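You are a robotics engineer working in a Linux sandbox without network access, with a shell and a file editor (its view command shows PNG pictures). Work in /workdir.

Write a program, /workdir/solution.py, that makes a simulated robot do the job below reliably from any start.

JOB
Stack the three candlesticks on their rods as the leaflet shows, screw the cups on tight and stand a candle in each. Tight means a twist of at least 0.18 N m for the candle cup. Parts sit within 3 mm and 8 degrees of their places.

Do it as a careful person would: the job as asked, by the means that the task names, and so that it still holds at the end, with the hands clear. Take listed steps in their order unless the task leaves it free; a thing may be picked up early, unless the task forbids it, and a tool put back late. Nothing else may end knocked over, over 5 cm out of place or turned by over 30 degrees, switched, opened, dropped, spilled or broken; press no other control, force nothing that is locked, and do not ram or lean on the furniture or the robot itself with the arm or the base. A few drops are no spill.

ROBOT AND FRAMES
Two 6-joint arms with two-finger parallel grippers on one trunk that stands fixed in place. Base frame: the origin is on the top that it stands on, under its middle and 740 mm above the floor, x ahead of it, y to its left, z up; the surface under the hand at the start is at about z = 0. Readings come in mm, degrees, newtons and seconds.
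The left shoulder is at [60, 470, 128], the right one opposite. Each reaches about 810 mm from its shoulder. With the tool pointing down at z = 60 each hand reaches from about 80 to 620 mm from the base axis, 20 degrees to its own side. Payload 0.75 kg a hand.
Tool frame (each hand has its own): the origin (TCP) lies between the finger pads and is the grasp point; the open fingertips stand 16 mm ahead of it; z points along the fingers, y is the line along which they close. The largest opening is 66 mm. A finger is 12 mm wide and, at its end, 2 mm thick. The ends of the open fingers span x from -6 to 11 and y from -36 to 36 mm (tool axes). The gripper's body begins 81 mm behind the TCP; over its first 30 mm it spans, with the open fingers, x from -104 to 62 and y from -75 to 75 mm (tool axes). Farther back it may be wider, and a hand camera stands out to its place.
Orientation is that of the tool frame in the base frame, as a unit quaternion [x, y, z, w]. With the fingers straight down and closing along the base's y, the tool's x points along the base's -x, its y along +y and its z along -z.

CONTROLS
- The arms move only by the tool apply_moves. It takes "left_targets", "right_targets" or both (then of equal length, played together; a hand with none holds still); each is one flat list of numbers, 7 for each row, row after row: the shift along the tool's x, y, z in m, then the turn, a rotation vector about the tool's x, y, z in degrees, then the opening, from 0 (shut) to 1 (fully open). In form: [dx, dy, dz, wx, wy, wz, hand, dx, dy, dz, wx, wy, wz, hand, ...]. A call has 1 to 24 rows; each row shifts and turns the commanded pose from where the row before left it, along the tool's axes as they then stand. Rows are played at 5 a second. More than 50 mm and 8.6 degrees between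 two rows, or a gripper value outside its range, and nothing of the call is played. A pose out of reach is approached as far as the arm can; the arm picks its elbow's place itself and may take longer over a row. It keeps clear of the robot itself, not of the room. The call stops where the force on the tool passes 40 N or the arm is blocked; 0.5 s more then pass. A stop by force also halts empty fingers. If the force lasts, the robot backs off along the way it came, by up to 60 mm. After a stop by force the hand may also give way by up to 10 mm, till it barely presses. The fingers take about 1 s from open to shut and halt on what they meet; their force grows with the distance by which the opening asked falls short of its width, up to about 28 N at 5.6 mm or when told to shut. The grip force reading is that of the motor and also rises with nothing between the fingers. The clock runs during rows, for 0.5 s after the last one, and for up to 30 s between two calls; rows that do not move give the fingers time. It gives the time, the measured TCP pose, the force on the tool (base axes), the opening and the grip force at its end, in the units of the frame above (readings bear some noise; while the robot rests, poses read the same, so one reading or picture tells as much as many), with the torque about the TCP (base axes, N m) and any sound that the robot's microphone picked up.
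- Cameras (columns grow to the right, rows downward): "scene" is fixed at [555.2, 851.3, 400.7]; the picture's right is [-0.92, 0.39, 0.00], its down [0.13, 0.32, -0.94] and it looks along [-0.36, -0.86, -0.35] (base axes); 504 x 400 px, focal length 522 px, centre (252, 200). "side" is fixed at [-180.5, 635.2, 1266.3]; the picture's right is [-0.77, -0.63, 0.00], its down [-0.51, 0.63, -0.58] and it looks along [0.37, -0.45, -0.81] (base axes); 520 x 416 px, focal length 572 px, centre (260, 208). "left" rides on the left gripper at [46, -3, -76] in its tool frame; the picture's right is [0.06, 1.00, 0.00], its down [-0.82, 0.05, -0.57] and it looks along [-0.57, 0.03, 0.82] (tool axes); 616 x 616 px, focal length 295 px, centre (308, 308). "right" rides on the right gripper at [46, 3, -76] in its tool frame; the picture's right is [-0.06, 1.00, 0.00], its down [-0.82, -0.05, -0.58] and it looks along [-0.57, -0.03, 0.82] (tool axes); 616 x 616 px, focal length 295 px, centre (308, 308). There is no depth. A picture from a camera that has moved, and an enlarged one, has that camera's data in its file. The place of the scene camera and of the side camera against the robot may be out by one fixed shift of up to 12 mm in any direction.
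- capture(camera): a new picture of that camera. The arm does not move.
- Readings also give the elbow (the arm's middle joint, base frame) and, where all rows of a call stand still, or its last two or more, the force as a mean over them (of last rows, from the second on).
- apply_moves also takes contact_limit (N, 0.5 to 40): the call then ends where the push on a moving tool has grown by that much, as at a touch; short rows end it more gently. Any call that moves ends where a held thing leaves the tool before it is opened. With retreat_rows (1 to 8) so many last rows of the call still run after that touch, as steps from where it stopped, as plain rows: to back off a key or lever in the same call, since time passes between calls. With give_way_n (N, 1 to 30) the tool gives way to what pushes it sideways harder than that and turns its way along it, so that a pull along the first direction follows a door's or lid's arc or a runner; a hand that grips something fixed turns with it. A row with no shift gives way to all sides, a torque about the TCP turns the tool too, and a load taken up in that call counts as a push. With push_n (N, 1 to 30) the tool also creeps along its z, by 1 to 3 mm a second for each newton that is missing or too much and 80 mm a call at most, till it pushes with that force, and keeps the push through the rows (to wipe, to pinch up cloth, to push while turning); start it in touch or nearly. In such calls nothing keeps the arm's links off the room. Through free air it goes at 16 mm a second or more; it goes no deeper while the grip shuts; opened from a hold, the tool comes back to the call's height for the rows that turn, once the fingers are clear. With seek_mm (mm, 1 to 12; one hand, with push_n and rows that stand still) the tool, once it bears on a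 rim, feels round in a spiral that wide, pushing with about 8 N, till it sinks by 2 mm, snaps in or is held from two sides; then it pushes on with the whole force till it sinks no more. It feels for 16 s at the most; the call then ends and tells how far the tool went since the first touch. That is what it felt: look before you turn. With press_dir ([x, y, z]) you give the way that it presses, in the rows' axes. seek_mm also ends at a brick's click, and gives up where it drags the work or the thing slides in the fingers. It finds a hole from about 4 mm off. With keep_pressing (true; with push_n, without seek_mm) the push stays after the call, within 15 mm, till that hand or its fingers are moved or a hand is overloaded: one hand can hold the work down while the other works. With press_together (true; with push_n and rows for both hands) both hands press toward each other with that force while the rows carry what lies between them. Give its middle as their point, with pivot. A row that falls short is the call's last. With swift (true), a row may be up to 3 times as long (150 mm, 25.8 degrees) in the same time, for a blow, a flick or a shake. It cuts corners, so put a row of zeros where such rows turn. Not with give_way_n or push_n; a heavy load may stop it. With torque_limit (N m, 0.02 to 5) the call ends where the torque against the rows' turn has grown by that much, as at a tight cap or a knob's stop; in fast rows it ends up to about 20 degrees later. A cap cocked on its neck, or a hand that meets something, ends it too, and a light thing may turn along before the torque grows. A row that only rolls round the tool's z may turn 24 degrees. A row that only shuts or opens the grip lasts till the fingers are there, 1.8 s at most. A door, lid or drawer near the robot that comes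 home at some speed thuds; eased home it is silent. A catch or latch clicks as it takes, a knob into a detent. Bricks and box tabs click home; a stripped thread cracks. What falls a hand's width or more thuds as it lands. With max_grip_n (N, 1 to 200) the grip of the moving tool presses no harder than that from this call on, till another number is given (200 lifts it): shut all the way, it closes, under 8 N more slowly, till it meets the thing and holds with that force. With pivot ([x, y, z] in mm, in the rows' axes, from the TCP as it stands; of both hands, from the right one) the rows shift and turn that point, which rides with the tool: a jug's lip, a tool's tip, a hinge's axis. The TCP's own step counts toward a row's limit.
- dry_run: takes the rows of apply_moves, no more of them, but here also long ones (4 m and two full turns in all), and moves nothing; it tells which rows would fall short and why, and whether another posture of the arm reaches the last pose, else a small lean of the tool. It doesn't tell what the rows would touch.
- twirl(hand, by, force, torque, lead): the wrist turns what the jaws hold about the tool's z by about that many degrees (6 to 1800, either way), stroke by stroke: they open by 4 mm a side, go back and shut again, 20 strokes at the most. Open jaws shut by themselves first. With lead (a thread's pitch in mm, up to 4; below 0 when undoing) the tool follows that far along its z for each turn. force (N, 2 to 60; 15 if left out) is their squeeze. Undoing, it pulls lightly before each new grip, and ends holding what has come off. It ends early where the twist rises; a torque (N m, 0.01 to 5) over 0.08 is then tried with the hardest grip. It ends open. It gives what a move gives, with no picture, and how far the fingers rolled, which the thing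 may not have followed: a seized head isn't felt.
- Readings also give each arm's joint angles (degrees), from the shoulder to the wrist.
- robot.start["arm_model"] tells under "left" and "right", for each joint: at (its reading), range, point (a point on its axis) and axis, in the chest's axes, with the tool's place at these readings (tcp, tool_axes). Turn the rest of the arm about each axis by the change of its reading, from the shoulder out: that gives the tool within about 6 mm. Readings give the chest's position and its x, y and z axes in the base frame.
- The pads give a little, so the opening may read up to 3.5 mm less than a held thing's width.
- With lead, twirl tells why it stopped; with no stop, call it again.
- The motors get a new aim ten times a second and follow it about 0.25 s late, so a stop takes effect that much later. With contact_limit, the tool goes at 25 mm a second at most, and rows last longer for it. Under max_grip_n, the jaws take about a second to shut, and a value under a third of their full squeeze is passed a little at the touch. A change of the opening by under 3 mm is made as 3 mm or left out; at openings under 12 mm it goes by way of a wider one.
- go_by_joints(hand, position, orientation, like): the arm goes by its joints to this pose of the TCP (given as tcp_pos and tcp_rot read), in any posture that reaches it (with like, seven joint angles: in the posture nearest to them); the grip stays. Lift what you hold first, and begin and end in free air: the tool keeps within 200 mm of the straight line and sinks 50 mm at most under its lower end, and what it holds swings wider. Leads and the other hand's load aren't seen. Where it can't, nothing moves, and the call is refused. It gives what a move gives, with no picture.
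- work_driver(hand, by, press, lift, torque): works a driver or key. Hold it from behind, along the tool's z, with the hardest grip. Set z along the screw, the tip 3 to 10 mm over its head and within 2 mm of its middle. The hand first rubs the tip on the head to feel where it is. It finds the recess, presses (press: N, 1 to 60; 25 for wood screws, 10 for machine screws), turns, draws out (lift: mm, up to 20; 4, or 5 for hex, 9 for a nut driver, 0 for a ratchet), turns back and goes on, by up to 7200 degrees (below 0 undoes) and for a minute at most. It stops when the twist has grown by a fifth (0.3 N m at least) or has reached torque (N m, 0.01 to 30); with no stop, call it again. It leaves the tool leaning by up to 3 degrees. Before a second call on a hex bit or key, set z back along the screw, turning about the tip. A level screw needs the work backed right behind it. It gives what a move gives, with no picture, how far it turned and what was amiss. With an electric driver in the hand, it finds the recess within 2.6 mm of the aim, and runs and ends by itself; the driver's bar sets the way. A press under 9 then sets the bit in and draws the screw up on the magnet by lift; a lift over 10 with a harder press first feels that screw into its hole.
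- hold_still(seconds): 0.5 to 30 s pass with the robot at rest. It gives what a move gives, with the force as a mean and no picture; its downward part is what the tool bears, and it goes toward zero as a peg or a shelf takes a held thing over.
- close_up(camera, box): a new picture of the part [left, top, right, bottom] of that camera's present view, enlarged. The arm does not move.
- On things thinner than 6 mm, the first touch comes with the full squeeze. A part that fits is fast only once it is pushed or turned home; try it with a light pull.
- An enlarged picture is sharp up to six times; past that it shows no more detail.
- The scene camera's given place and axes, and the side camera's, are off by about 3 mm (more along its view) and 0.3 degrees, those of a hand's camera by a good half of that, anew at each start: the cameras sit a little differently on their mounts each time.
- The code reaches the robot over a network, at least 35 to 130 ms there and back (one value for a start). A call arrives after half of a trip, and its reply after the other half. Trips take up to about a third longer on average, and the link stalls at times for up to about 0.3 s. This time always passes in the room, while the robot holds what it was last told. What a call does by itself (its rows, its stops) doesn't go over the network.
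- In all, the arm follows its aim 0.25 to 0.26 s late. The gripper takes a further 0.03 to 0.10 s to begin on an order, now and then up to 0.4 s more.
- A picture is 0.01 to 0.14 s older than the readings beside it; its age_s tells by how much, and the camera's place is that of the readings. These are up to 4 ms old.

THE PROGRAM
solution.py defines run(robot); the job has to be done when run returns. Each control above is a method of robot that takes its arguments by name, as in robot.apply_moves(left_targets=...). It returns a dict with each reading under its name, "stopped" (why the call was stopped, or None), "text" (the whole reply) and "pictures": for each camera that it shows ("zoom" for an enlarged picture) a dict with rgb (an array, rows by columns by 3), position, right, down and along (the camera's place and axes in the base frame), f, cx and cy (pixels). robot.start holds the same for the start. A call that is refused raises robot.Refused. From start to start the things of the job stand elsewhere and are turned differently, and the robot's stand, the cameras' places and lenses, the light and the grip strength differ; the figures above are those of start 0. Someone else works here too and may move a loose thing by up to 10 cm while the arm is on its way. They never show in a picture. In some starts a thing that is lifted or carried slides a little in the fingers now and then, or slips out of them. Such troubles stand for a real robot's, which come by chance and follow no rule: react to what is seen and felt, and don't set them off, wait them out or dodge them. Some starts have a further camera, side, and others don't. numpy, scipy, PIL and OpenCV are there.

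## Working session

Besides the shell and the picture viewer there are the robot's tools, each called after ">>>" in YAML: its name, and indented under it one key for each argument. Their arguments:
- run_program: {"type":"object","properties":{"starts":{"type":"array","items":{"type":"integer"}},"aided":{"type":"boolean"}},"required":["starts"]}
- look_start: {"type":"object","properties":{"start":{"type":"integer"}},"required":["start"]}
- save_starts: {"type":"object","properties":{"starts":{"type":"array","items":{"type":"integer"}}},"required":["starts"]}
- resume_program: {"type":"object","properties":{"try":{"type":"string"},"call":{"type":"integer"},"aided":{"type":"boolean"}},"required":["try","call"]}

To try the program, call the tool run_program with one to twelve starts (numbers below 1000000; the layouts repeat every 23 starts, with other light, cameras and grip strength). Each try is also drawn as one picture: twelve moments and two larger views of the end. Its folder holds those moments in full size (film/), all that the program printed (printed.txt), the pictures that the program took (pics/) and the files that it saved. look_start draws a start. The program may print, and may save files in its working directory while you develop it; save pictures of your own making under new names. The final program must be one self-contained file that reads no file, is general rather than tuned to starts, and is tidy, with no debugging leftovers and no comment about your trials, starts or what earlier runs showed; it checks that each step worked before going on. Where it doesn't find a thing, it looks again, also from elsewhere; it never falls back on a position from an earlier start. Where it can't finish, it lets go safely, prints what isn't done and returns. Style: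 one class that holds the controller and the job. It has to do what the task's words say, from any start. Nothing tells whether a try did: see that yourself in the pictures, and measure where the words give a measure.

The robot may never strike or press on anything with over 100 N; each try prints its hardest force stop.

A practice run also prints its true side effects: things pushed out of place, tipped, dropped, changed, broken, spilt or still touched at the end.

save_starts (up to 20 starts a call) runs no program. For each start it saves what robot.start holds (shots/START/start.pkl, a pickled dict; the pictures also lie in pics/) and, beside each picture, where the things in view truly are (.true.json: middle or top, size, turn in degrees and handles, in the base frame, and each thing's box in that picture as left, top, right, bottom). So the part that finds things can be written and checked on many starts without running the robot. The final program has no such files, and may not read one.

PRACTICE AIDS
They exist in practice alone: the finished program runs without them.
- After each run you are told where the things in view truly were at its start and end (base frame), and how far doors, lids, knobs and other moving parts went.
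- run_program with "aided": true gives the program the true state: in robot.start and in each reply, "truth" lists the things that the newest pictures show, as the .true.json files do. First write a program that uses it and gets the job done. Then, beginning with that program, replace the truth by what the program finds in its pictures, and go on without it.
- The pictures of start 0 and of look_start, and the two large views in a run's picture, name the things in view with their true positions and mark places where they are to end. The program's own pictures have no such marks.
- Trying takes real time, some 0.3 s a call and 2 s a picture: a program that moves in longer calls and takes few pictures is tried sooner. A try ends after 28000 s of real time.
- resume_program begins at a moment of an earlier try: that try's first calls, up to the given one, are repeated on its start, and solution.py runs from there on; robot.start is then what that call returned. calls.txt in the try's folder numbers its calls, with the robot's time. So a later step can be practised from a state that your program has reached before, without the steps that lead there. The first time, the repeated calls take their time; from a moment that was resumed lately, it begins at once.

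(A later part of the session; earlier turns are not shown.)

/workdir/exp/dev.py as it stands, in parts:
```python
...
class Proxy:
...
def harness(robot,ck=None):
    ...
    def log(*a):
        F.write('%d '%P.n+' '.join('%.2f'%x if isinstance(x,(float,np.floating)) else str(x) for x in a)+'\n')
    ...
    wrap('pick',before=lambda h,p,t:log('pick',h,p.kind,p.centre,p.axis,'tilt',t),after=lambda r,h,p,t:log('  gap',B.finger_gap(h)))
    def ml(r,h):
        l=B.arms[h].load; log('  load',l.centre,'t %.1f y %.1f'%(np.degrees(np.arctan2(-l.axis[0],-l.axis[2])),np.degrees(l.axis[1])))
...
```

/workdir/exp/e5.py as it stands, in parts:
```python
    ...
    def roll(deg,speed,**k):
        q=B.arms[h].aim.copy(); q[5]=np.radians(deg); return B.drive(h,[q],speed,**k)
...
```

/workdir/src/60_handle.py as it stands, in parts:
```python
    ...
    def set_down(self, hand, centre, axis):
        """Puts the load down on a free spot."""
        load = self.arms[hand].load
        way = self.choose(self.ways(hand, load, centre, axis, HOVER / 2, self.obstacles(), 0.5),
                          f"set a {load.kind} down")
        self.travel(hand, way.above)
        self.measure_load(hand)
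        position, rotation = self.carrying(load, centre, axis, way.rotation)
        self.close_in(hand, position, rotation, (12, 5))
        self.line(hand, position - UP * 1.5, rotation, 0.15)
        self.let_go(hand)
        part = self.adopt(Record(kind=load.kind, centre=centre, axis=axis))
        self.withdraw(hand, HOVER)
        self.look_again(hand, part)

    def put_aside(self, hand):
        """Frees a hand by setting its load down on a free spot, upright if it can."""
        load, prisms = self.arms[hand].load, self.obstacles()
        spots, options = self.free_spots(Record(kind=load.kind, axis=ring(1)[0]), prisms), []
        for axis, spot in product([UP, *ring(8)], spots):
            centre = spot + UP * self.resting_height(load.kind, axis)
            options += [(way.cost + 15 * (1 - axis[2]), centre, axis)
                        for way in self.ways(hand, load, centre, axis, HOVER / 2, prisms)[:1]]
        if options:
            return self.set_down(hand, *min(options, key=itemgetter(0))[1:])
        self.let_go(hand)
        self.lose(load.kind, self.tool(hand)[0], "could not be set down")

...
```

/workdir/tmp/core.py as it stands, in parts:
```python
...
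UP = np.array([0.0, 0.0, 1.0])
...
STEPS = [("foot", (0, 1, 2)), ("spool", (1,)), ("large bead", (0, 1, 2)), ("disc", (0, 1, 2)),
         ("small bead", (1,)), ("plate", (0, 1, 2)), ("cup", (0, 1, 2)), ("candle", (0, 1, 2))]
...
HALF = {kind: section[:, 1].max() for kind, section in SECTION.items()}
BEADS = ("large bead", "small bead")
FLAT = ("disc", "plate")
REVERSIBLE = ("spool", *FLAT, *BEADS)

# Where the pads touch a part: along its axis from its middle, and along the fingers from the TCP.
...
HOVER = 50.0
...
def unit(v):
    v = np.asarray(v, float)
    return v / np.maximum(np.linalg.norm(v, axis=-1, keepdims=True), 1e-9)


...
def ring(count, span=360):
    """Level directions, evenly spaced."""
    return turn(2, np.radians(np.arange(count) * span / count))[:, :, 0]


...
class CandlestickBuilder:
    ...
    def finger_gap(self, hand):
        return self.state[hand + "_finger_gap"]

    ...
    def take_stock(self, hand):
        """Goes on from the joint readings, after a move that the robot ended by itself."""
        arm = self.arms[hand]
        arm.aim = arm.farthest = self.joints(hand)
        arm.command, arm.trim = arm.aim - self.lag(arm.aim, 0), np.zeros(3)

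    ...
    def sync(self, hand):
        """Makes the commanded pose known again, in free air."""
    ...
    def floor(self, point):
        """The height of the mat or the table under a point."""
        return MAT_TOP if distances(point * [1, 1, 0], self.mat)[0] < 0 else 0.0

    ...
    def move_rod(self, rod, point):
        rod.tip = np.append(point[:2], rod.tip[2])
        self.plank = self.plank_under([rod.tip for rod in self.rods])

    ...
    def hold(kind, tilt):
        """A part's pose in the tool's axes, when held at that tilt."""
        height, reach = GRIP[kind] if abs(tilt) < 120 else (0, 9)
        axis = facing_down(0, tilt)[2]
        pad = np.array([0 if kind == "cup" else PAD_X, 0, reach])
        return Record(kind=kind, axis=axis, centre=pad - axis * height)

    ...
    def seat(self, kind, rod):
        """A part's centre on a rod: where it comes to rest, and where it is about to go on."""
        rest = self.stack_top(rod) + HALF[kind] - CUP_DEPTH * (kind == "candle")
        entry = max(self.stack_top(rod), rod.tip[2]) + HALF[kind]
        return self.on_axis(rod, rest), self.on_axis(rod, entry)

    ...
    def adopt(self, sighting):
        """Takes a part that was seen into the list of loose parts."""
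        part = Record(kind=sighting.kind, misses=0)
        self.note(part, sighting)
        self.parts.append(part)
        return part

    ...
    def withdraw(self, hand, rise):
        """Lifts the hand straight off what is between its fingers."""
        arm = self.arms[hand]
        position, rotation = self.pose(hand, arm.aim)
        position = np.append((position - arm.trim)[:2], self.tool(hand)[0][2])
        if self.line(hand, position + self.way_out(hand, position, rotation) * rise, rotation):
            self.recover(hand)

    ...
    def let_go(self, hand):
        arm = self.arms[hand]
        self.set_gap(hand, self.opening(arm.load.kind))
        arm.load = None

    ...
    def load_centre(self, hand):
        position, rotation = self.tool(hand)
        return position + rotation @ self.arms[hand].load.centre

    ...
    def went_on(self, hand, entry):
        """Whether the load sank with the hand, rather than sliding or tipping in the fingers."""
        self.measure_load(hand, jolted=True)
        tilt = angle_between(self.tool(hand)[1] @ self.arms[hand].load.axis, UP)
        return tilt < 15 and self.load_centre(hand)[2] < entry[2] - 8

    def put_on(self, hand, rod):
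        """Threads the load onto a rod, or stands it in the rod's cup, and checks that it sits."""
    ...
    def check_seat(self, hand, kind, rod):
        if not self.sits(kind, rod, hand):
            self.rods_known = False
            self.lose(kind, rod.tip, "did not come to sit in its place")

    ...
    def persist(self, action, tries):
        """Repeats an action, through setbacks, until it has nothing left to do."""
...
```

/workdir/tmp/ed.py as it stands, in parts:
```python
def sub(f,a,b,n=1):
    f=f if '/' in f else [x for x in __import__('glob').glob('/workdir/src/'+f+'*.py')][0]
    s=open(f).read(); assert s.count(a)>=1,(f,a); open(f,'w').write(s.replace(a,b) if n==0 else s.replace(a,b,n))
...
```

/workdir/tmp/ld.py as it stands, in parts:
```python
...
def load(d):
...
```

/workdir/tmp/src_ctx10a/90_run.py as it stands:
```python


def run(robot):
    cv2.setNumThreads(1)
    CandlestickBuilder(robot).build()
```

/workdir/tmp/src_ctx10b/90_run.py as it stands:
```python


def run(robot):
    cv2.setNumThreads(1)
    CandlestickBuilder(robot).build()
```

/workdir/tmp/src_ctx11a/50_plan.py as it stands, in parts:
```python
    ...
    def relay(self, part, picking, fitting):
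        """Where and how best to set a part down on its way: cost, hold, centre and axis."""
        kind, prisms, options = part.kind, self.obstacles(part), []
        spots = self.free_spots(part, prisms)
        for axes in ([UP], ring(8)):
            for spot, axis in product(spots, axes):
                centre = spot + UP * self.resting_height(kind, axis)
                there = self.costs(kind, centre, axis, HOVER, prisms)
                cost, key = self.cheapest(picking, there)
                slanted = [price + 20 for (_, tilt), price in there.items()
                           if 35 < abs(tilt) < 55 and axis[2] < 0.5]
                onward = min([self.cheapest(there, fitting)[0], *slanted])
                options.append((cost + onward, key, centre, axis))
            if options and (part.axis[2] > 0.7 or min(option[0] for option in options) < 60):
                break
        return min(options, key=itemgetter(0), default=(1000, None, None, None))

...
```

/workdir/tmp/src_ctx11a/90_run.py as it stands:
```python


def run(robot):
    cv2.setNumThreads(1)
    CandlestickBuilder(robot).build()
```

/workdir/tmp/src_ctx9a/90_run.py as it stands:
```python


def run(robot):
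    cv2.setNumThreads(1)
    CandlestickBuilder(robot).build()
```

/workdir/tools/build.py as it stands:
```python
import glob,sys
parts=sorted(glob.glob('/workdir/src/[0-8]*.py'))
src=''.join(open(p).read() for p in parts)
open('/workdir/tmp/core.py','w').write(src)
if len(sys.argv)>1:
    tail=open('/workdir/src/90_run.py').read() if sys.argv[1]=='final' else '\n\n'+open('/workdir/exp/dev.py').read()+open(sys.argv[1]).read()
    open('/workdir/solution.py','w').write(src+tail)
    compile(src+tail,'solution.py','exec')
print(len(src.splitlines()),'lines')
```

```bash
cd /workdir; cat > exp/e20.py <<'E'
MODE=open('/workdir/tmp/mode.txt').read().strip()
def run(robot):
    B=harness(robot,'/workdir/tmp/ck_051_start313.pkl'); log=B.log
    try:
        for r,t in zip(sorted(B.rods,key=lambda r:r.tip[1]),[(310.5,-131.5),(314.5,-31.5),(318.5,68.5)]): B.move_rod(r,np.array(t))
        rod=min(B.rods,key=lambda r:r.tip[1])
        for kind,ns in STEPS[:6]:
            for i in ns:
                r=B.rods[i]
                if not(kind=='plate' and r is rod): r.stack.append(Record(kind=kind,height=B.seat(kind,r)[0][2],loose=False))
        B.parts=[p for p in B.parts if p.kind in('cup','candle')]; B.rods_known=True
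        B.sync('left'); B.arms['left'].parked=True
        a=B.arms['right']; B.take_stock('right'); a.gap=0
        a.load=Record(kind='plate',centre=np.array([2.5,.1,12.9]),axis=B.hold('plate',20).axis)
        entry=B.seat('plate',rod)[1]
        log('believed',B.load_centre('right'),'entry',entry,'gap',B.finger_gap('right'))
        ok=B.went_on('right',entry); log('WENT_ON',ok,B.load_centre('right'))
        def A():
            B.withdraw('right',30); B.sync('right'); B.put_on('right',rod)
        def Bm():
            B.let_go('right'); B.withdraw('right',HOVER); B.sync('right'); B.check_seat('right','plate',rod)
        if MODE=='B': B.fresh_lookouts=lambda:iter(())
        B.persist(Bm if MODE=='B' or ok else A,1)
        log('DONE',B.persist(partial(B.advance,'plate',(0,1,2)),4),[len(r.stack) for r in B.rods])
    except Exception: log(traceback.format_exc()); raise
E
echo B > tmp/mode.txt; python3 tools/build.py exp/e20.py
```

```text
2074 lines
```

>>> resume_program:
  try: "051_start313"
  call: 701

```text
start 313: the program crashed; ended at 895 s after 2 calls; force stops 0; side effects: sticks pan0 is still touched; picture: runs/054_start313/film.png
truly, at the start (base frame, mm): candlestick plank middle [315.0, -15.0, 97.0], turned -90.0 degrees; bell foot middle [321.0, -212.0, 21.0], turned -81.0 degrees; large bead middle [177.0, -35.0, 25.0], turned 31.0 degrees; turned disc middle [166.0, -311.0, 14.0], turned -75.0 degrees; drip plate middle [433.0, -74.0, 14.0], turned 117.0 degrees; dinner candle middle [469.0, -270.0, 52.0], turned 141.0 degrees; bell foot middle [223.0, 61.0, 21.0], turned 177.0 degrees; turned spool middle [465.0, -419.0, 26.0], turned -119.0 degrees; large bead middle [341.0, 422.0, 25.0], turned -142.0 degrees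; turned disc middle [504.0, 268.0, 15.0], turned -31.0 degrees; small bead middle [221.0, 390.0, 20.0], turned -4.0 degrees; drip plate middle [321.0, 197.0, 14.0], turned 5.0 degrees; dinner candle middle [226.0, -520.0, 11.0], turned 0.0 degrees; bell foot middle [370.0, 331.0, 21.0], turned -93.0 degrees; large bead middle [252.0, 556.0, 16.0], turned 75.0 degrees; turned disc middle [155.0, 310.0, 11.0], turned -114.0 degrees
truly, at the end (base frame, mm): candlestick plank middle [312.0, -30.0, 97.0], turned -92.0 degrees; bell foot middle [308.0, -130.0, 53.0], turned -104.0 degrees; large bead middle [308.0, -129.0, 81.0], turned -14.0 degrees; turned disc middle [308.0, -130.0, 103.0], turned 136.0 degrees; drip plate middle [311.0, -124.0, 130.0], turned 69.0 degrees; dinner candle middle [469.0, -270.0, 52.0], turned 141.0 degrees; bell foot middle [312.0, -30.0, 53.0], turned 147.0 degrees; turned spool middle [312.0, -30.0, 82.0], turned -82.0 degrees; large bead middle [312.0, -30.0, 115.0], turned -162.0 degrees; turned disc middle [315.0, 71.0, 103.0], turned -52.0 degrees; small bead middle [311.0, -30.0, 154.0], turned 40.0 degrees; drip plate middle [312.0, -30.0, 169.0], turned -25.0 degrees; dinner candle middle [226.0, -520.0, 11.0], turned 0.0 degrees; bell foot middle [316.0, 70.0, 53.0], turned -105.0 degrees; large bead middle [316.0, 70.0, 81.0], turned 72.0 degrees; turned disc middle [312.0, -30.0, 137.0], turned 30.0 degrees
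Traceback (most recent call last):
  File "solution.py", line 2187, in run
    ok=B.went_on('right',entry); log('WENT_ON',ok,B.load_centre('right'))
  File "solution.py", line 1809, in went_on
    self.measure_load(hand, jolted=True)
    ~~~~~~~~~~~~~~~~~^^^^^^^^^^^^^^^^^^^
  File "solution.py", line 2114, in g
    if after: after(r,*a,**k)
              ~~~~~^^^^^^^^^^
TypeError: harness.<locals>.ml() got an unexpected keyword argument 'jolted'
```

```bash
cd /workdir; cat runs/054_start313/log.txt | head -5; sed -i 's/def ml(r,h):/def ml(r,h,**k):/' exp/dev.py; python3 tools/build.py exp/e20.py
```

```text
1 believed [ 313.9 -123.6  126.4] entry [ 310.5 -131.5  135. ] gap 50.40
2   inspect plate OK sc 0.57 col 0.44 at [ 313.2 -125.9  132.2] d [-0.7 -2.3  5.8] tilt 43.5
2 Traceback (most recent call last):
  File "solution.py", line 2187, in run
    ok=B.went_on('right',entry); log('WENT_ON',ok,B.load_centre('right'))
2074 lines
```

>>> resume_program:
  try: "051_start313"
  call: 701

```text
start 313: the program ran to its end; ended at 1067 s after 109 calls; force stops 0; side effects: none; picture: runs/055_start313/film.png
truly, at the start (base frame, mm): candlestick plank middle [315.0, -15.0, 97.0], turned -90.0 degrees; bell foot middle [321.0, -212.0, 21.0], turned -81.0 degrees; large bead middle [177.0, -35.0, 25.0], turned 31.0 degrees; turned disc middle [166.0, -311.0, 14.0], turned -75.0 degrees; drip plate middle [433.0, -74.0, 14.0], turned 117.0 degrees; dinner candle middle [469.0, -270.0, 52.0], turned 141.0 degrees; bell foot middle [223.0, 61.0, 21.0], turned 177.0 degrees; turned spool middle [465.0, -419.0, 26.0], turned -119.0 degrees; large bead middle [341.0, 422.0, 25.0], turned -142.0 degrees; turned disc middle [504.0, 268.0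, 15.0], turned -31.0 degrees; small bead middle [221.0, 390.0, 20.0], turned -4.0 degrees; drip plate middle [321.0, 197.0, 14.0], turned 5.0 degrees; dinner candle middle [226.0, -520.0, 11.0], turned 0.0 degrees; bell foot middle [370.0, 331.0, 21.0], turned -93.0 degrees; large bead middle [252.0, 556.0, 16.0], turned 75.0 degrees; turned disc middle [155.0, 310.0, 11.0], turned -114.0 degrees
truly, at the end (base frame, mm): candlestick plank middle [312.0, -29.0, 97.0], turned -92.0 degrees; bell foot middle [308.0, -130.0, 53.0], turned -104.0 degrees; large bead middle [308.0, -129.0, 81.0], turned -13.0 degrees; turned disc middle [308.0, -130.0, 103.0], turned 137.0 degrees; drip plate middle [308.0, -129.0, 114.0], turned 63.0 degrees; dinner candle middle [469.0, -270.0, 52.0], turned 141.0 degrees; bell foot middle [312.0, -30.0, 53.0], turned 147.0 degrees; turned spool middle [312.0, -30.0, 82.0], turned -82.0 degrees; large bead middle [312.0, -30.0, 115.0], turned -162.0 degrees; turned disc middle [315.0, 71.0, 103.0], turned -52.0 degrees; small bead middle [311.0, -30.0, 154.0], turned 40.0 degrees; drip plate middle [312.0, -30.0, 169.0], turned -25.0 degrees; dinner candle middle [226.0, -520.0, 11.0], turned 0.0 degrees; bell foot middle [316.0, 70.0, 53.0], turned -105.0 degrees; large bead middle [316.0, 70.0, 81.0], turned 72.0 degrees; turned disc middle [312.0, -30.0, 137.0], turned 30.0 degrees
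Setback: a plate did not come to sit in its place.
```

```bash
cd /workdir; cut -c1-150 runs/055_start313/log.txt | grep -v "rod REJ"; echo A > tmp/mode.txt
```

```text
1 believed [ 313.9 -123.6  126.4] entry [ 310.5 -131.5  135. ] gap 50.40
2   inspect plate OK sc 0.58 col 0.44 at [ 313.2 -125.9  132.2] d [-0.7 -2.3  5.8] tilt 43.5
2   load [ 2.5 -0.1  6.6] t 65.6 y -0.7
2 WENT_ON False [ 313.2 -125.9  132.2]
6   inspect plate REJECTED sc 0.10 col 0.17 at [ 315.3 -131.5  105.6] d [ 4.8  0.  -8.4] tilt 12.8
10   inspect plate REJECTED sc 0.08 col 0.19 at [ 312.2 -126.8  104.8] d [ 1.7  4.7 -9.2] tilt 12.6
14   inspect plate REJECTED sc 0.13 col 0.14 at [ 312.2 -126.3  106.2] d [ 1.7  5.2 -7.8] tilt 11.6
18   inspect rod OK sc 0.27 col 1.00 at [ 320.3 -131.7  123. ] d [ 9.8 -0.2 -7. ] tilt 0.0
19   inspect plate REJECTED sc 0.11 col 0.60 at [ 312.7 -131.6  103.6] d [ -5.4  -3.9 -10.4] tilt 4.3
19 SETBACK lose a plate did not come to sit in its place
22   inspect rod OK sc 0.35 col 1.00 at [317.3  71.7 134.9] d [-1.2  3.2  4.9] tilt 0.0
25   inspect rod OK sc 0.39 col 1.00 at [314.2 -32.1 189.1] d [-0.3 -0.6  4.1] tilt 0.0
37 rods [array([317.8,  70.4, 130. ]), array([315.1, -29.8, 185. ]), array([ 312.4, -130.1,  130. ])]
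37 search ['plate'] [ 318.1 -127.7  130. ]
60   inspect plate REJECTED sc 0.09 col 0.16 at [ 311.2 -128.5  127.8] d [-1.2  1.6 13.8] tilt 1.4
64   inspect plate REJECTED sc 0.08 col 0.11 at [ 312.7 -127.1  103.9] d [  0.3   3.  -10.1] tilt 4.1
69   inspect plate REJECTED sc 0.12 col 0.55 at [ 314.7 -129.9  100.9] d [  2.3   0.3 -13.1] tilt 6.8
71   inspect plate OK sc 0.56 col 0.27 at [ 313.1 -125.   131. ] d [0.7 5.2 0. ] tilt 46.2
71   adopt plate [ 313.1 -125.   131. ] [0.3 0.7 0.7]  0.56
71 pick right plate [ 313.1 -125.   131. ] [0.3 0.7 0.7] tilt 40
73   inspect plate OK sc 0.58 col 0.24 at [ 313.5 -124.7  131.4] d [0.3 0.3 0.3] tilt 46.2
79   inspect plate OK sc 0.57 col 0.30 at [ 314.7 -126.5  179.1] d [ 0.1 -0.1 -0.2] tilt 46.6
79   load [ 2.8 -0.1 13.3] t 40.3 y -0.5
79   gap 50.40
79 set_down right [450. -60.  14.] [0. 0. 1.]
81   inspect plate OK sc 0.58 col 0.56 at [450.7 -59.2  40.4] d [ 0. -0. -0.] tilt 0.1
81   load [ 2.8 -0.1 13.3] t 40.3 y -0.5
85   adopt plate [450. -60.  14.] [0. 0. 1.]  
87   inspect plate OK sc 0.61 col 0.69 at [450.4 -58.6  14.5] d [0.4 1.4 0.5] tilt 0.3
87 MOVE plate t=1039 real=112 cpu=6
87 pick right plate [450.4 -58.6  14.5] [0. 0. 1.] tilt 20
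89   inspect plate OK sc 0.57 col 0.76 at [449.9 -57.3  14.8] d [-0.5  1.4  0.2] tilt 0.2
95   inspect plate OK sc 0.56 col 0.70 at [450.3 -56.2  62.8] d [ 0.1  0.1 -0. ] tilt 0.4
95   load [ 2.9 -0.1 12.3] t 20.0 y -0.4
95   gap 51.80
97   inspect plate OK sc 0.53 col 0.73 at [ 323.9 -100.8  149.1] d [ 0.   0.1 -0. ] tilt 0.4
97   load [ 2.8 -0.1 12.3] t 20.0 y -0.5
98   inspect rod OK sc 0.60 col 1.00 at [ 310.5 -131.6  133. ] d [-1.9 -1.5  3. ] tilt 0.0
102   lined [ 311.  -130.4  135. ] off [-0.1 -0.4  3.4]
105   lower 20.50 sunk 19.37 off [  0.2   0.3 -19.4] F [-0.2 -1.  12. ]
106   inspect plate OK sc 0.52 col 0.73 at [ 310.9 -130.7  115.9] d [-0.3 -0.6  0.3] tilt 0.6
106   load [ 3.3 -0.1 11.8] t 21.2 y -0.8
109   inspect plate OK sc 0.51 col 0.80 at [ 310.9 -130.7  115.7] d [-0.2 -0.3  1.7] tilt 0.3
109 DONE True [4, 6, 4]
```

>>> resume_program:
  try: "051_start313"
  call: 701

```text
start 313: the program ran to its end; ended at 1457 s after 300 calls; force stops 0; side effects: none; picture: runs/056_start313/film.png
truly, at the start (base frame, mm): candlestick plank middle [315.0, -15.0, 97.0], turned -90.0 degrees; bell foot middle [321.0, -212.0, 21.0], turned -81.0 degrees; large bead middle [177.0, -35.0, 25.0], turned 31.0 degrees; turned disc middle [166.0, -311.0, 14.0], turned -75.0 degrees; drip plate middle [433.0, -74.0, 14.0], turned 117.0 degrees; dinner candle middle [469.0, -270.0, 52.0], turned 141.0 degrees; bell foot middle [223.0, 61.0, 21.0], turned 177.0 degrees; turned spool middle [465.0, -419.0, 26.0], turned -119.0 degrees; large bead middle [341.0, 422.0, 25.0], turned -142.0 degrees; turned disc middle [504.0, 268.0, 15.0], turned -31.0 degrees; small bead middle [221.0, 390.0, 20.0], turned -4.0 degrees; drip plate middle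 [321.0, 197.0, 14.0], turned 5.0 degrees; dinner candle middle [226.0, -520.0, 11.0], turned 0.0 degrees; bell foot middle [370.0, 331.0, 21.0], turned -93.0 degrees; large bead middle [252.0, 556.0, 16.0], turned 75.0 degrees; turned disc middle [155.0, 310.0, 11.0], turned -114.0 degrees
truly, at the end (base frame, mm): candlestick plank middle [312.0, -29.0, 97.0], turned -92.0 degrees; bell foot middle [308.0, -130.0, 53.0], turned -104.0 degrees; large bead middle [309.0, -129.0, 81.0], turned -14.0 degrees; turned disc middle [309.0, -130.0, 103.0], turned 136.0 degrees; drip plate middle [455.0, -58.0, 35.0], turned -179.0 degrees; dinner candle middle [469.0, -270.0, 52.0], turned 141.0 degrees; bell foot middle [312.0, -30.0, 53.0], turned 147.0 degrees; turned spool middle [312.0, -30.0, 82.0], turned -82.0 degrees; large bead middle [312.0, -30.0, 115.0], turned -162.0 degrees; turned disc middle [315.0, 71.0, 103.0], turned -52.0 degrees; small bead middle [311.0, -30.0, 154.0], turned 40.0 degrees; drip plate middle [312.0, -30.0, 169.0], turned -25.0 degrees; dinner candle middle [226.0, -520.0, 11.0], turned 0.0 degrees; bell foot middle [316.0, 70.0, 53.0], turned -105.0 degrees; large bead middle [316.0, 70.0, 81.0], turned 72.0 degrees; turned disc middle [312.0, -30.0, 137.0], turned 30.0 degrees
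Setback: there is no way to bring a plate to its rod.
Setback: a plate was not seen where it had been.
Setback: no loose plate was found.
Setback: no loose plate was found.
Setback: no loose plate was found.
```

```bash
cd /workdir; cut -c1-150 runs/056_start313/log.txt | head -16; python3 - <<'E'
import sys; sys.path.insert(0,'/workdir/tmp')
from ed import *
sub('60','''        for axis, spot in product([UP, *ring(8)], spots):
''','''        slant = 1.2 * (load.kind in (*FLAT, "foot"))  # These would roll off on their rims.
        for axis, spot in product([UP, *unit(ring(8) + UP * slant)], spots):
''')
sub('60','''        self.let_go(hand)
        part = self.adopt(''','''        self.let_go(hand)
        if axis[2] > 0.5:
            centre, axis = np.append(centre[:2], self.floor(centre) + HALF[load.kind]), UP
        part = self.adopt(''')
sub('60','''        """Puts the load down on a free spot."""''','''        """Puts the load down on a free spot; one that is let go at a slant settles upright."""''')
sub('50','''            if options and (part.axis[2] > 0.7 or min(option[0] for option in options) < 60):
                break
''','''            if (part.axis[2] > 0.7 or kind in (*FLAT, "foot")
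                    or min((option[0] for option in options), default=60) < 60):
                break
''')
E
sed -i 's/(\*FLAT, "foot")/SQUAT/' src/50_plan.py src/60_handle.py; python3 - <<'E'
import sys; sys.path.insert(0,'/workdir/tmp')
from ed import *
sub('10','''FLAT = ("disc", "plate")
''','''FLAT = ("disc", "plate")
SQUAT = ("foot", *FLAT)  # These are never stood on their rims, on which they would roll.
''')
sub('60','''        slant = 1.2 * (load.kind in SQUAT)  # These would roll off on their rims.
        for axis, spot in product([UP, *unit(ring(8) + UP * slant)], spots):
''','''        for axis, spot in product([UP, *unit(ring(8) + UP * 1.2 * (load.kind in SQUAT))], spots):
''')
sub('50','''            if (part.axis[2] > 0.7 or kind in SQUAT
                    or min((option[0] for option in options), default=60) < 60):
''','''            if part.axis[2] > 0.7 or kind in SQUAT or any(option[0] < 60 for option in options):
''')
E
python3 tools/build.py; python3 tmp/lint.py; diff -r tmp/src_ctx11a src; python3 tools/build.py exp/e20.py
```

```text
1 believed [ 313.9 -123.6  126.4] entry [ 310.5 -131.5  135. ] gap 50.40
2   inspect plate OK sc 0.58 col 0.44 at [ 313.2 -125.9  132.2] d [-0.7 -2.3  5.8] tilt 43.5
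2   load [ 2.5 -0.1  6.6] t 65.6 y -0.7
2 WENT_ON False [ 313.2 -125.9  132.2]
6   inspect plate OK sc 0.52 col 0.27 at [ 289.4 -111.6  170.6] d [-0.1  0.1 -0. ] tilt 0.3
6   load [ 2.5 -0.1  6.8] t 65.6 y -0.8
7   inspect rod OK sc 0.30 col 1.00 at [ 311.9 -131.2  131.6] d [1.4 0.3 1.6] tilt 0.0
10   lined [ 309.9 -128.9  135. ] off [ 0.2 -0.3  5.5]
15   lower 20.50 sunk 12.98 off [ -1.4   2.7 -13. ] F [7.6 5.3 0.1]
16   inspect plate OK sc 0.30 col 0.07 at [ 306.5 -125.   131.3] d [-2.   1.3  9.2] tilt 47.7
16   load [-7.   0.1  5.2] t 114.4 y -0.2
17 SETBACK line_up there is no way to bring a plate to its rod
18 set_down right [450. -60.  36.] [0. 1. 0.]
20   inspect plate OK sc 0.43 col 0.09 at [452.9 -60.4  60.6] d [-0.  -0.2 -0. ] tilt 89.7
20   load [-6.8  0.1  5.2] t 114.6 y -0.1
24   adopt plate [450. -60.  36.] [0. 1. 0.]  
2077 lines
157 methods
unused method __init__
no doc __init__ 11
unread attrs []
diff -r tmp/src_ctx11a/10_head.py src/10_head.py
99c99,101
< REVERSIBLE = ("spool", "disc", "plate", *BEADS)
---
> FLAT = ("disc", "plate")
> SQUAT = ("foot", *FLAT)  # These are never stood on their rims, on which they would roll.
> REVERSIBLE = ("spool", *FLAT, *BEADS)
diff -r tmp/src_ctx11a/40_survey.py src/40_survey.py
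16c16,17
<             rows, columns = np.nonzero(patch < levels[-1])
---
>             blobs = cv2.connectedComponents(np.uint8(patch < levels[-1]))[1]
>             rows, columns = np.nonzero(blobs == np.bincount(blobs[blobs > 0]).argmax())
diff -r tmp/src_ctx11a/50_plan.py src/50_plan.py
257c257
<             if options and (part.axis[2] > 0.7 or min(option[0] for option in options) < 60):
---
>             if part.axis[2] > 0.7 or kind in SQUAT or any(option[0] < 60 for option in options):
diff -r tmp/src_ctx11a/60_handle.py src/60_handle.py
108,109c108,109
<     def measure_load(self, hand):
<         """Looks at how the load sits in the fingers."""
---
>     def measure_load(self, hand, jolted=False):
>         """Looks at how the load sits in the fingers; a jolted one may have moved far in them."""
113,114c113,117
<         axes = [rotation @ turn(1, np.radians(lean)) @ load.axis for lean in range(-24, 25, 6)]
<         fit = self.inspect(hand, load.kind, centre, axes, 7, scales=(0.96, 1, 1.04))
---
>         axes = rotation @ turn(1, np.radians(np.arange(-48, 49, 6))) @ load.axis
>         if jolted:
>             fit = self.inspect(hand, load.kind, centre, axes, 12, scales=(0.88, 0.94, 1))
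>         else:
>             fit = self.inspect(hand, load.kind, centre, axes[4:-4], 7, scales=(0.96, 1, 1.04))
126c129
<         """Puts the load down on a free spot."""
---
>         """Puts the load down on a free spot; one that is let go at a slant settles upright."""
135a139,140
>         if axis[2] > 0.5:
>             centre, axis = np.append(centre[:2], self.floor(centre) + HALF[load.kind]), UP
144c149
<         for axis, spot in product([UP, *ring(8)], spots):
---
>         for axis, spot in product([UP, *unit(ring(8) + UP * 1.2 * (load.kind in SQUAT))], spots):
294a300,305
>     def went_on(self, hand, entry):
>         """Whether the load sank with the hand, rather than sliding or tipping in the fingers."""
>         self.measure_load(hand, jolted=True)
>         tilt = angle_between(self.tool(hand)[1] @ self.arms[hand].load.axis, UP)
>         return tilt < 15 and self.load_centre(hand)[2] < entry[2] - 8
> 
303c314
<             if sunk > min(depth - 3, 9):
---
>             if sunk > 9 and (load.kind not in FLAT or self.went_on(hand, entry)):
330a342,362
> 
>     def take_off(self, kind, rod):
>         """Looks for a part that has caught on top of a rod, and sets it down on the table."""
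>         entry = self.seat(kind, rod)[1]
>         for way in self.top_views(rod, 50):
>             self.travel(way.hand, way.q)
>             fit = self.inspect(way.hand, kind, entry - UP * 4, cone(UP, 55, 11), 14, 0.3, 0.1)
>             if not fit or np.linalg.norm(fit.centre - entry) > 20:
>                 continue
>             if angle_between(fit.axis, UP) < 12 and fit.centre[2] < entry[2] - 3:
>                 return
>             part = self.adopt(fit)
>             holds = self.costs(kind, part.centre, part.axis, HOVER, self.obstacles(part), TILTS[:5])
>             hand, tilt = min(holds, key=holds.get, default=(way.hand, 0))
>             try:
>                 self.pick(hand, part, tilt)
>             except RuntimeError as setback:
>                 self.forget(part)
>                 self.lose(kind, entry, f"could not be taken off a rod ({setback})")
>             self.put_aside(hand)
>             return
diff -r tmp/src_ctx11a/70_job.py src/70_job.py
20c20,21
<             raise RuntimeError(f"a {kind} is out of reach")
---
>             self.forget(part)
>             self.lose(kind, part.centre, "seems to be out of reach")
46c47,51
<             if self.missing(kind) > 0 and self.sits(kind, rod) and kind == "cup":
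---
>             if self.missing(kind) <= 0:
>                 return
>             if not self.sits(kind, rod):
>                 self.take_off(kind, rod)
>             elif kind == "cup":
2077 lines
```

>>> resume_program:
  try: "051_start313"
  call: 701

```text
start 313: the program ran to its end; ended at 922 s after 23 calls; force stops 0; side effects: none; picture: runs/057_start313/film.png
truly, at the start (base frame, mm): candlestick plank middle [315.0, -15.0, 97.0], turned -90.0 degrees; bell foot middle [321.0, -212.0, 21.0], turned -81.0 degrees; large bead middle [177.0, -35.0, 25.0], turned 31.0 degrees; turned disc middle [166.0, -311.0, 14.0], turned -75.0 degrees; drip plate middle [433.0, -74.0, 14.0], turned 117.0 degrees; dinner candle middle [469.0, -270.0, 52.0], turned 141.0 degrees; bell foot middle [223.0, 61.0, 21.0], turned 177.0 degrees; turned spool middle [465.0, -419.0, 26.0], turned -119.0 degrees; large bead middle [341.0, 422.0, 25.0], turned -142.0 degrees; turned disc middle [504.0, 268.0, 15.0], turned -31.0 degrees; small bead middle [221.0, 390.0, 20.0], turned -4.0 degrees; drip plate middle [321.0, 197.0, 14.0], turned 5.0 degrees; dinner candle middle [226.0, -520.0, 11.0], turned 0.0 degrees; bell foot middle [370.0, 331.0, 21.0], turned -93.0 degrees; large bead middle [252.0, 556.0, 16.0], turned 75.0 degrees; turned disc middle [155.0, 310.0, 11.0], turned -114.0 degrees
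truly, at the end (base frame, mm): candlestick plank middle [312.0, -29.0, 97.0], turned -92.0 degrees; bell foot middle [308.0, -129.0, 53.0], turned -104.0 degrees; large bead middle [308.0, -128.0, 81.0], turned -14.0 degrees; turned disc middle [308.0, -129.0, 103.0], turned 135.0 degrees; drip plate middle [308.0, -128.0, 114.0], turned 135.0 degrees; dinner candle middle [469.0, -270.0, 52.0], turned 141.0 degrees; bell foot middle [312.0, -29.0, 53.0], turned 147.0 degrees; turned spool middle [312.0, -29.0, 82.0], turned -82.0 degrees; large bead middle [312.0, -29.0, 115.0], turned -162.0 degrees; turned disc middle [315.0, 71.0, 103.0], turned -52.0 degrees; small bead middle [311.0, -29.0, 154.0], turned 40.0 degrees; drip plate middle [312.0, -29.0, 169.0], turned -25.0 degrees; dinner candle middle [226.0, -520.0, 11.0], turned 0.0 degrees; bell foot middle [316.0, 71.0, 53.0], turned -105.0 degrees; large bead middle [316.0, 71.0, 81.0], turned 72.0 degrees; turned disc middle [312.0, -29.0, 137.0], turned 30.0 degrees
```

```bash
cd /workdir; ls src; wc -l src/*; grep -n "went_on" -r src
```

```text
10_head.py
20_model.py
25_motion.py
30_vision.py
40_survey.py
45_map.py
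50_plan.py
55_find.py
60_handle.py
70_job.py
90_run.py
   281 src/10_head.py
    62 src/20_model.py
   119 src/25_motion.py
   327 src/30_vision.py
   133 src/40_survey.py
   132 src/45_map.py
   269 src/50_plan.py
   187 src/55_find.py
   462 src/60_handle.py
   105 src/70_job.py
     5 src/90_run.py
  2082 total
src/60_handle.py:300:    def went_on(self, hand, entry):
src/60_handle.py:314:            if sunk > 9 and (load.kind not in FLAT or self.went_on(hand, entry)):
```

```bash
cd /workdir; cat src/70_job*
```

```text
    # ---- The job -------------------------------------------------------------------------

    def move_one(self, kind, rods):
        """Takes one part of a kind to one of the rods, or to a spot on the way there."""
        if not any(part.kind == kind for part in self.parts):
            raise RuntimeError(f"no loose {kind} was found")
        part, rod, picking, fitting = self.next_move(kind, rods)
        easiest = min(picking.values(), default=120)
        if easiest > 25 and self.slide_out(part, easiest):
            return
        cost, key = self.cheapest(picking, fitting)
        spot = None
        if cost > 25:
            relay_cost, relay_key, *relay_spot = self.relay(part, picking, fitting)
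            if relay_cost + 10 < cost:
                key, spot = relay_key, relay_spot
        part.misses += 1
        if key is None:
            self.forget(part)
            self.lose(kind, part.centre, "seems to be out of reach")
        hand, tilt = key
        self.pick(hand, part, tilt)
        if spot:
            self.set_down(hand, *spot)
        elif kind == "cup":
            self.screw_on(hand, rod)
        else:
            self.put_on(hand, rod)
        self.chosen, self.shunned = [], self.shunned if spot else []

    def regroup(self):
        """After a setback: frees the hands and finds what is no longer where it was."""
        self.free_hands()
        if not self.rods_known:
            self.find_rods()
        while self.lost:
            self.retrieve(*self.lost.pop())
        for rod in self.rods:
            if any(part.loose for part in rod.stack):
                self.screw_on_again(rod)

    def retrieve(self, kind, near):
        """Looks for a missing part on the table, and then on the rods that are due to get one."""
        self.search([kind], near)
        for rod in self.open_places(kind, dict(STEPS)[kind]):
            if self.missing(kind) <= 0:
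                return
            if not self.sits(kind, rod):
                self.take_off(kind, rod)
            elif kind == "cup":
                rod.stack[-1].loose, rod.stack[-1].start = True, rod.stack[-1].height + 5

    def free_hands(self):
        for hand, arm in self.arms.items():
            if arm.load:
                self.put_aside(hand)

    def persist(self, action, tries):
        """Repeats an action, through setbacks, until it has nothing left to do."""
        for _ in range(tries):
            try:
                if not action():
                    return True
            except self.robot.Refused as refusal:
                print(f"Setback: {refusal}")
                for hand in SIDE:
                    self.sync(hand)
            except RuntimeError as setback:
                print(f"Setback: {setback}.")
            except (ValueError, IndexError, cv2.error) as error:
                print(f"Setback: a measurement could not be worked out ({error}).")
            self.chosen, self.shunned = [], self.shunned + self.chosen
        return False

    def open_places(self, kind, numbers):
        rods = [self.rods[i] for i in numbers]
        return [rod for rod in rods if all(part.kind != kind for part in rod.stack)]

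    def advance(self, kind, numbers):
        """Works on a step of the leaflet; tells whether there was anything left to do."""
        if not any(part.kind == kind and part.misses % 3 != 2 for part in self.parts):
            self.lost = self.lost or [(kind, None)]
        self.regroup()
        rods = self.open_places(kind, numbers)
        if rods:
            outer = [rod for rod in rods if rod is not self.rods[1]]
            self.move_one(kind, outer if outer and kind == "candle" else rods)
        return bool(rods)

    def build(self):
        """Does the whole job, or as much of it as can be done in order."""
        steps = list(STEPS)
        if self.persist(self.survey, 2):
            self.persist(self.draw_plank, 2)
            for kind, numbers in STEPS:
                if not self.persist(partial(self.advance, kind, numbers), 16 + 4 * len(numbers)):
                    break
                steps.pop(0)
        self.persist(self.free_hands, 3)
        for hand in SIDE:
            self.persist(partial(self.park, hand), 2)
        for kind, numbers in steps:
            count = len(self.open_places(kind, numbers) if self.rods else numbers)
            print(f"Not done: {count} of {len(numbers)} in the step '{kind}'.")
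```

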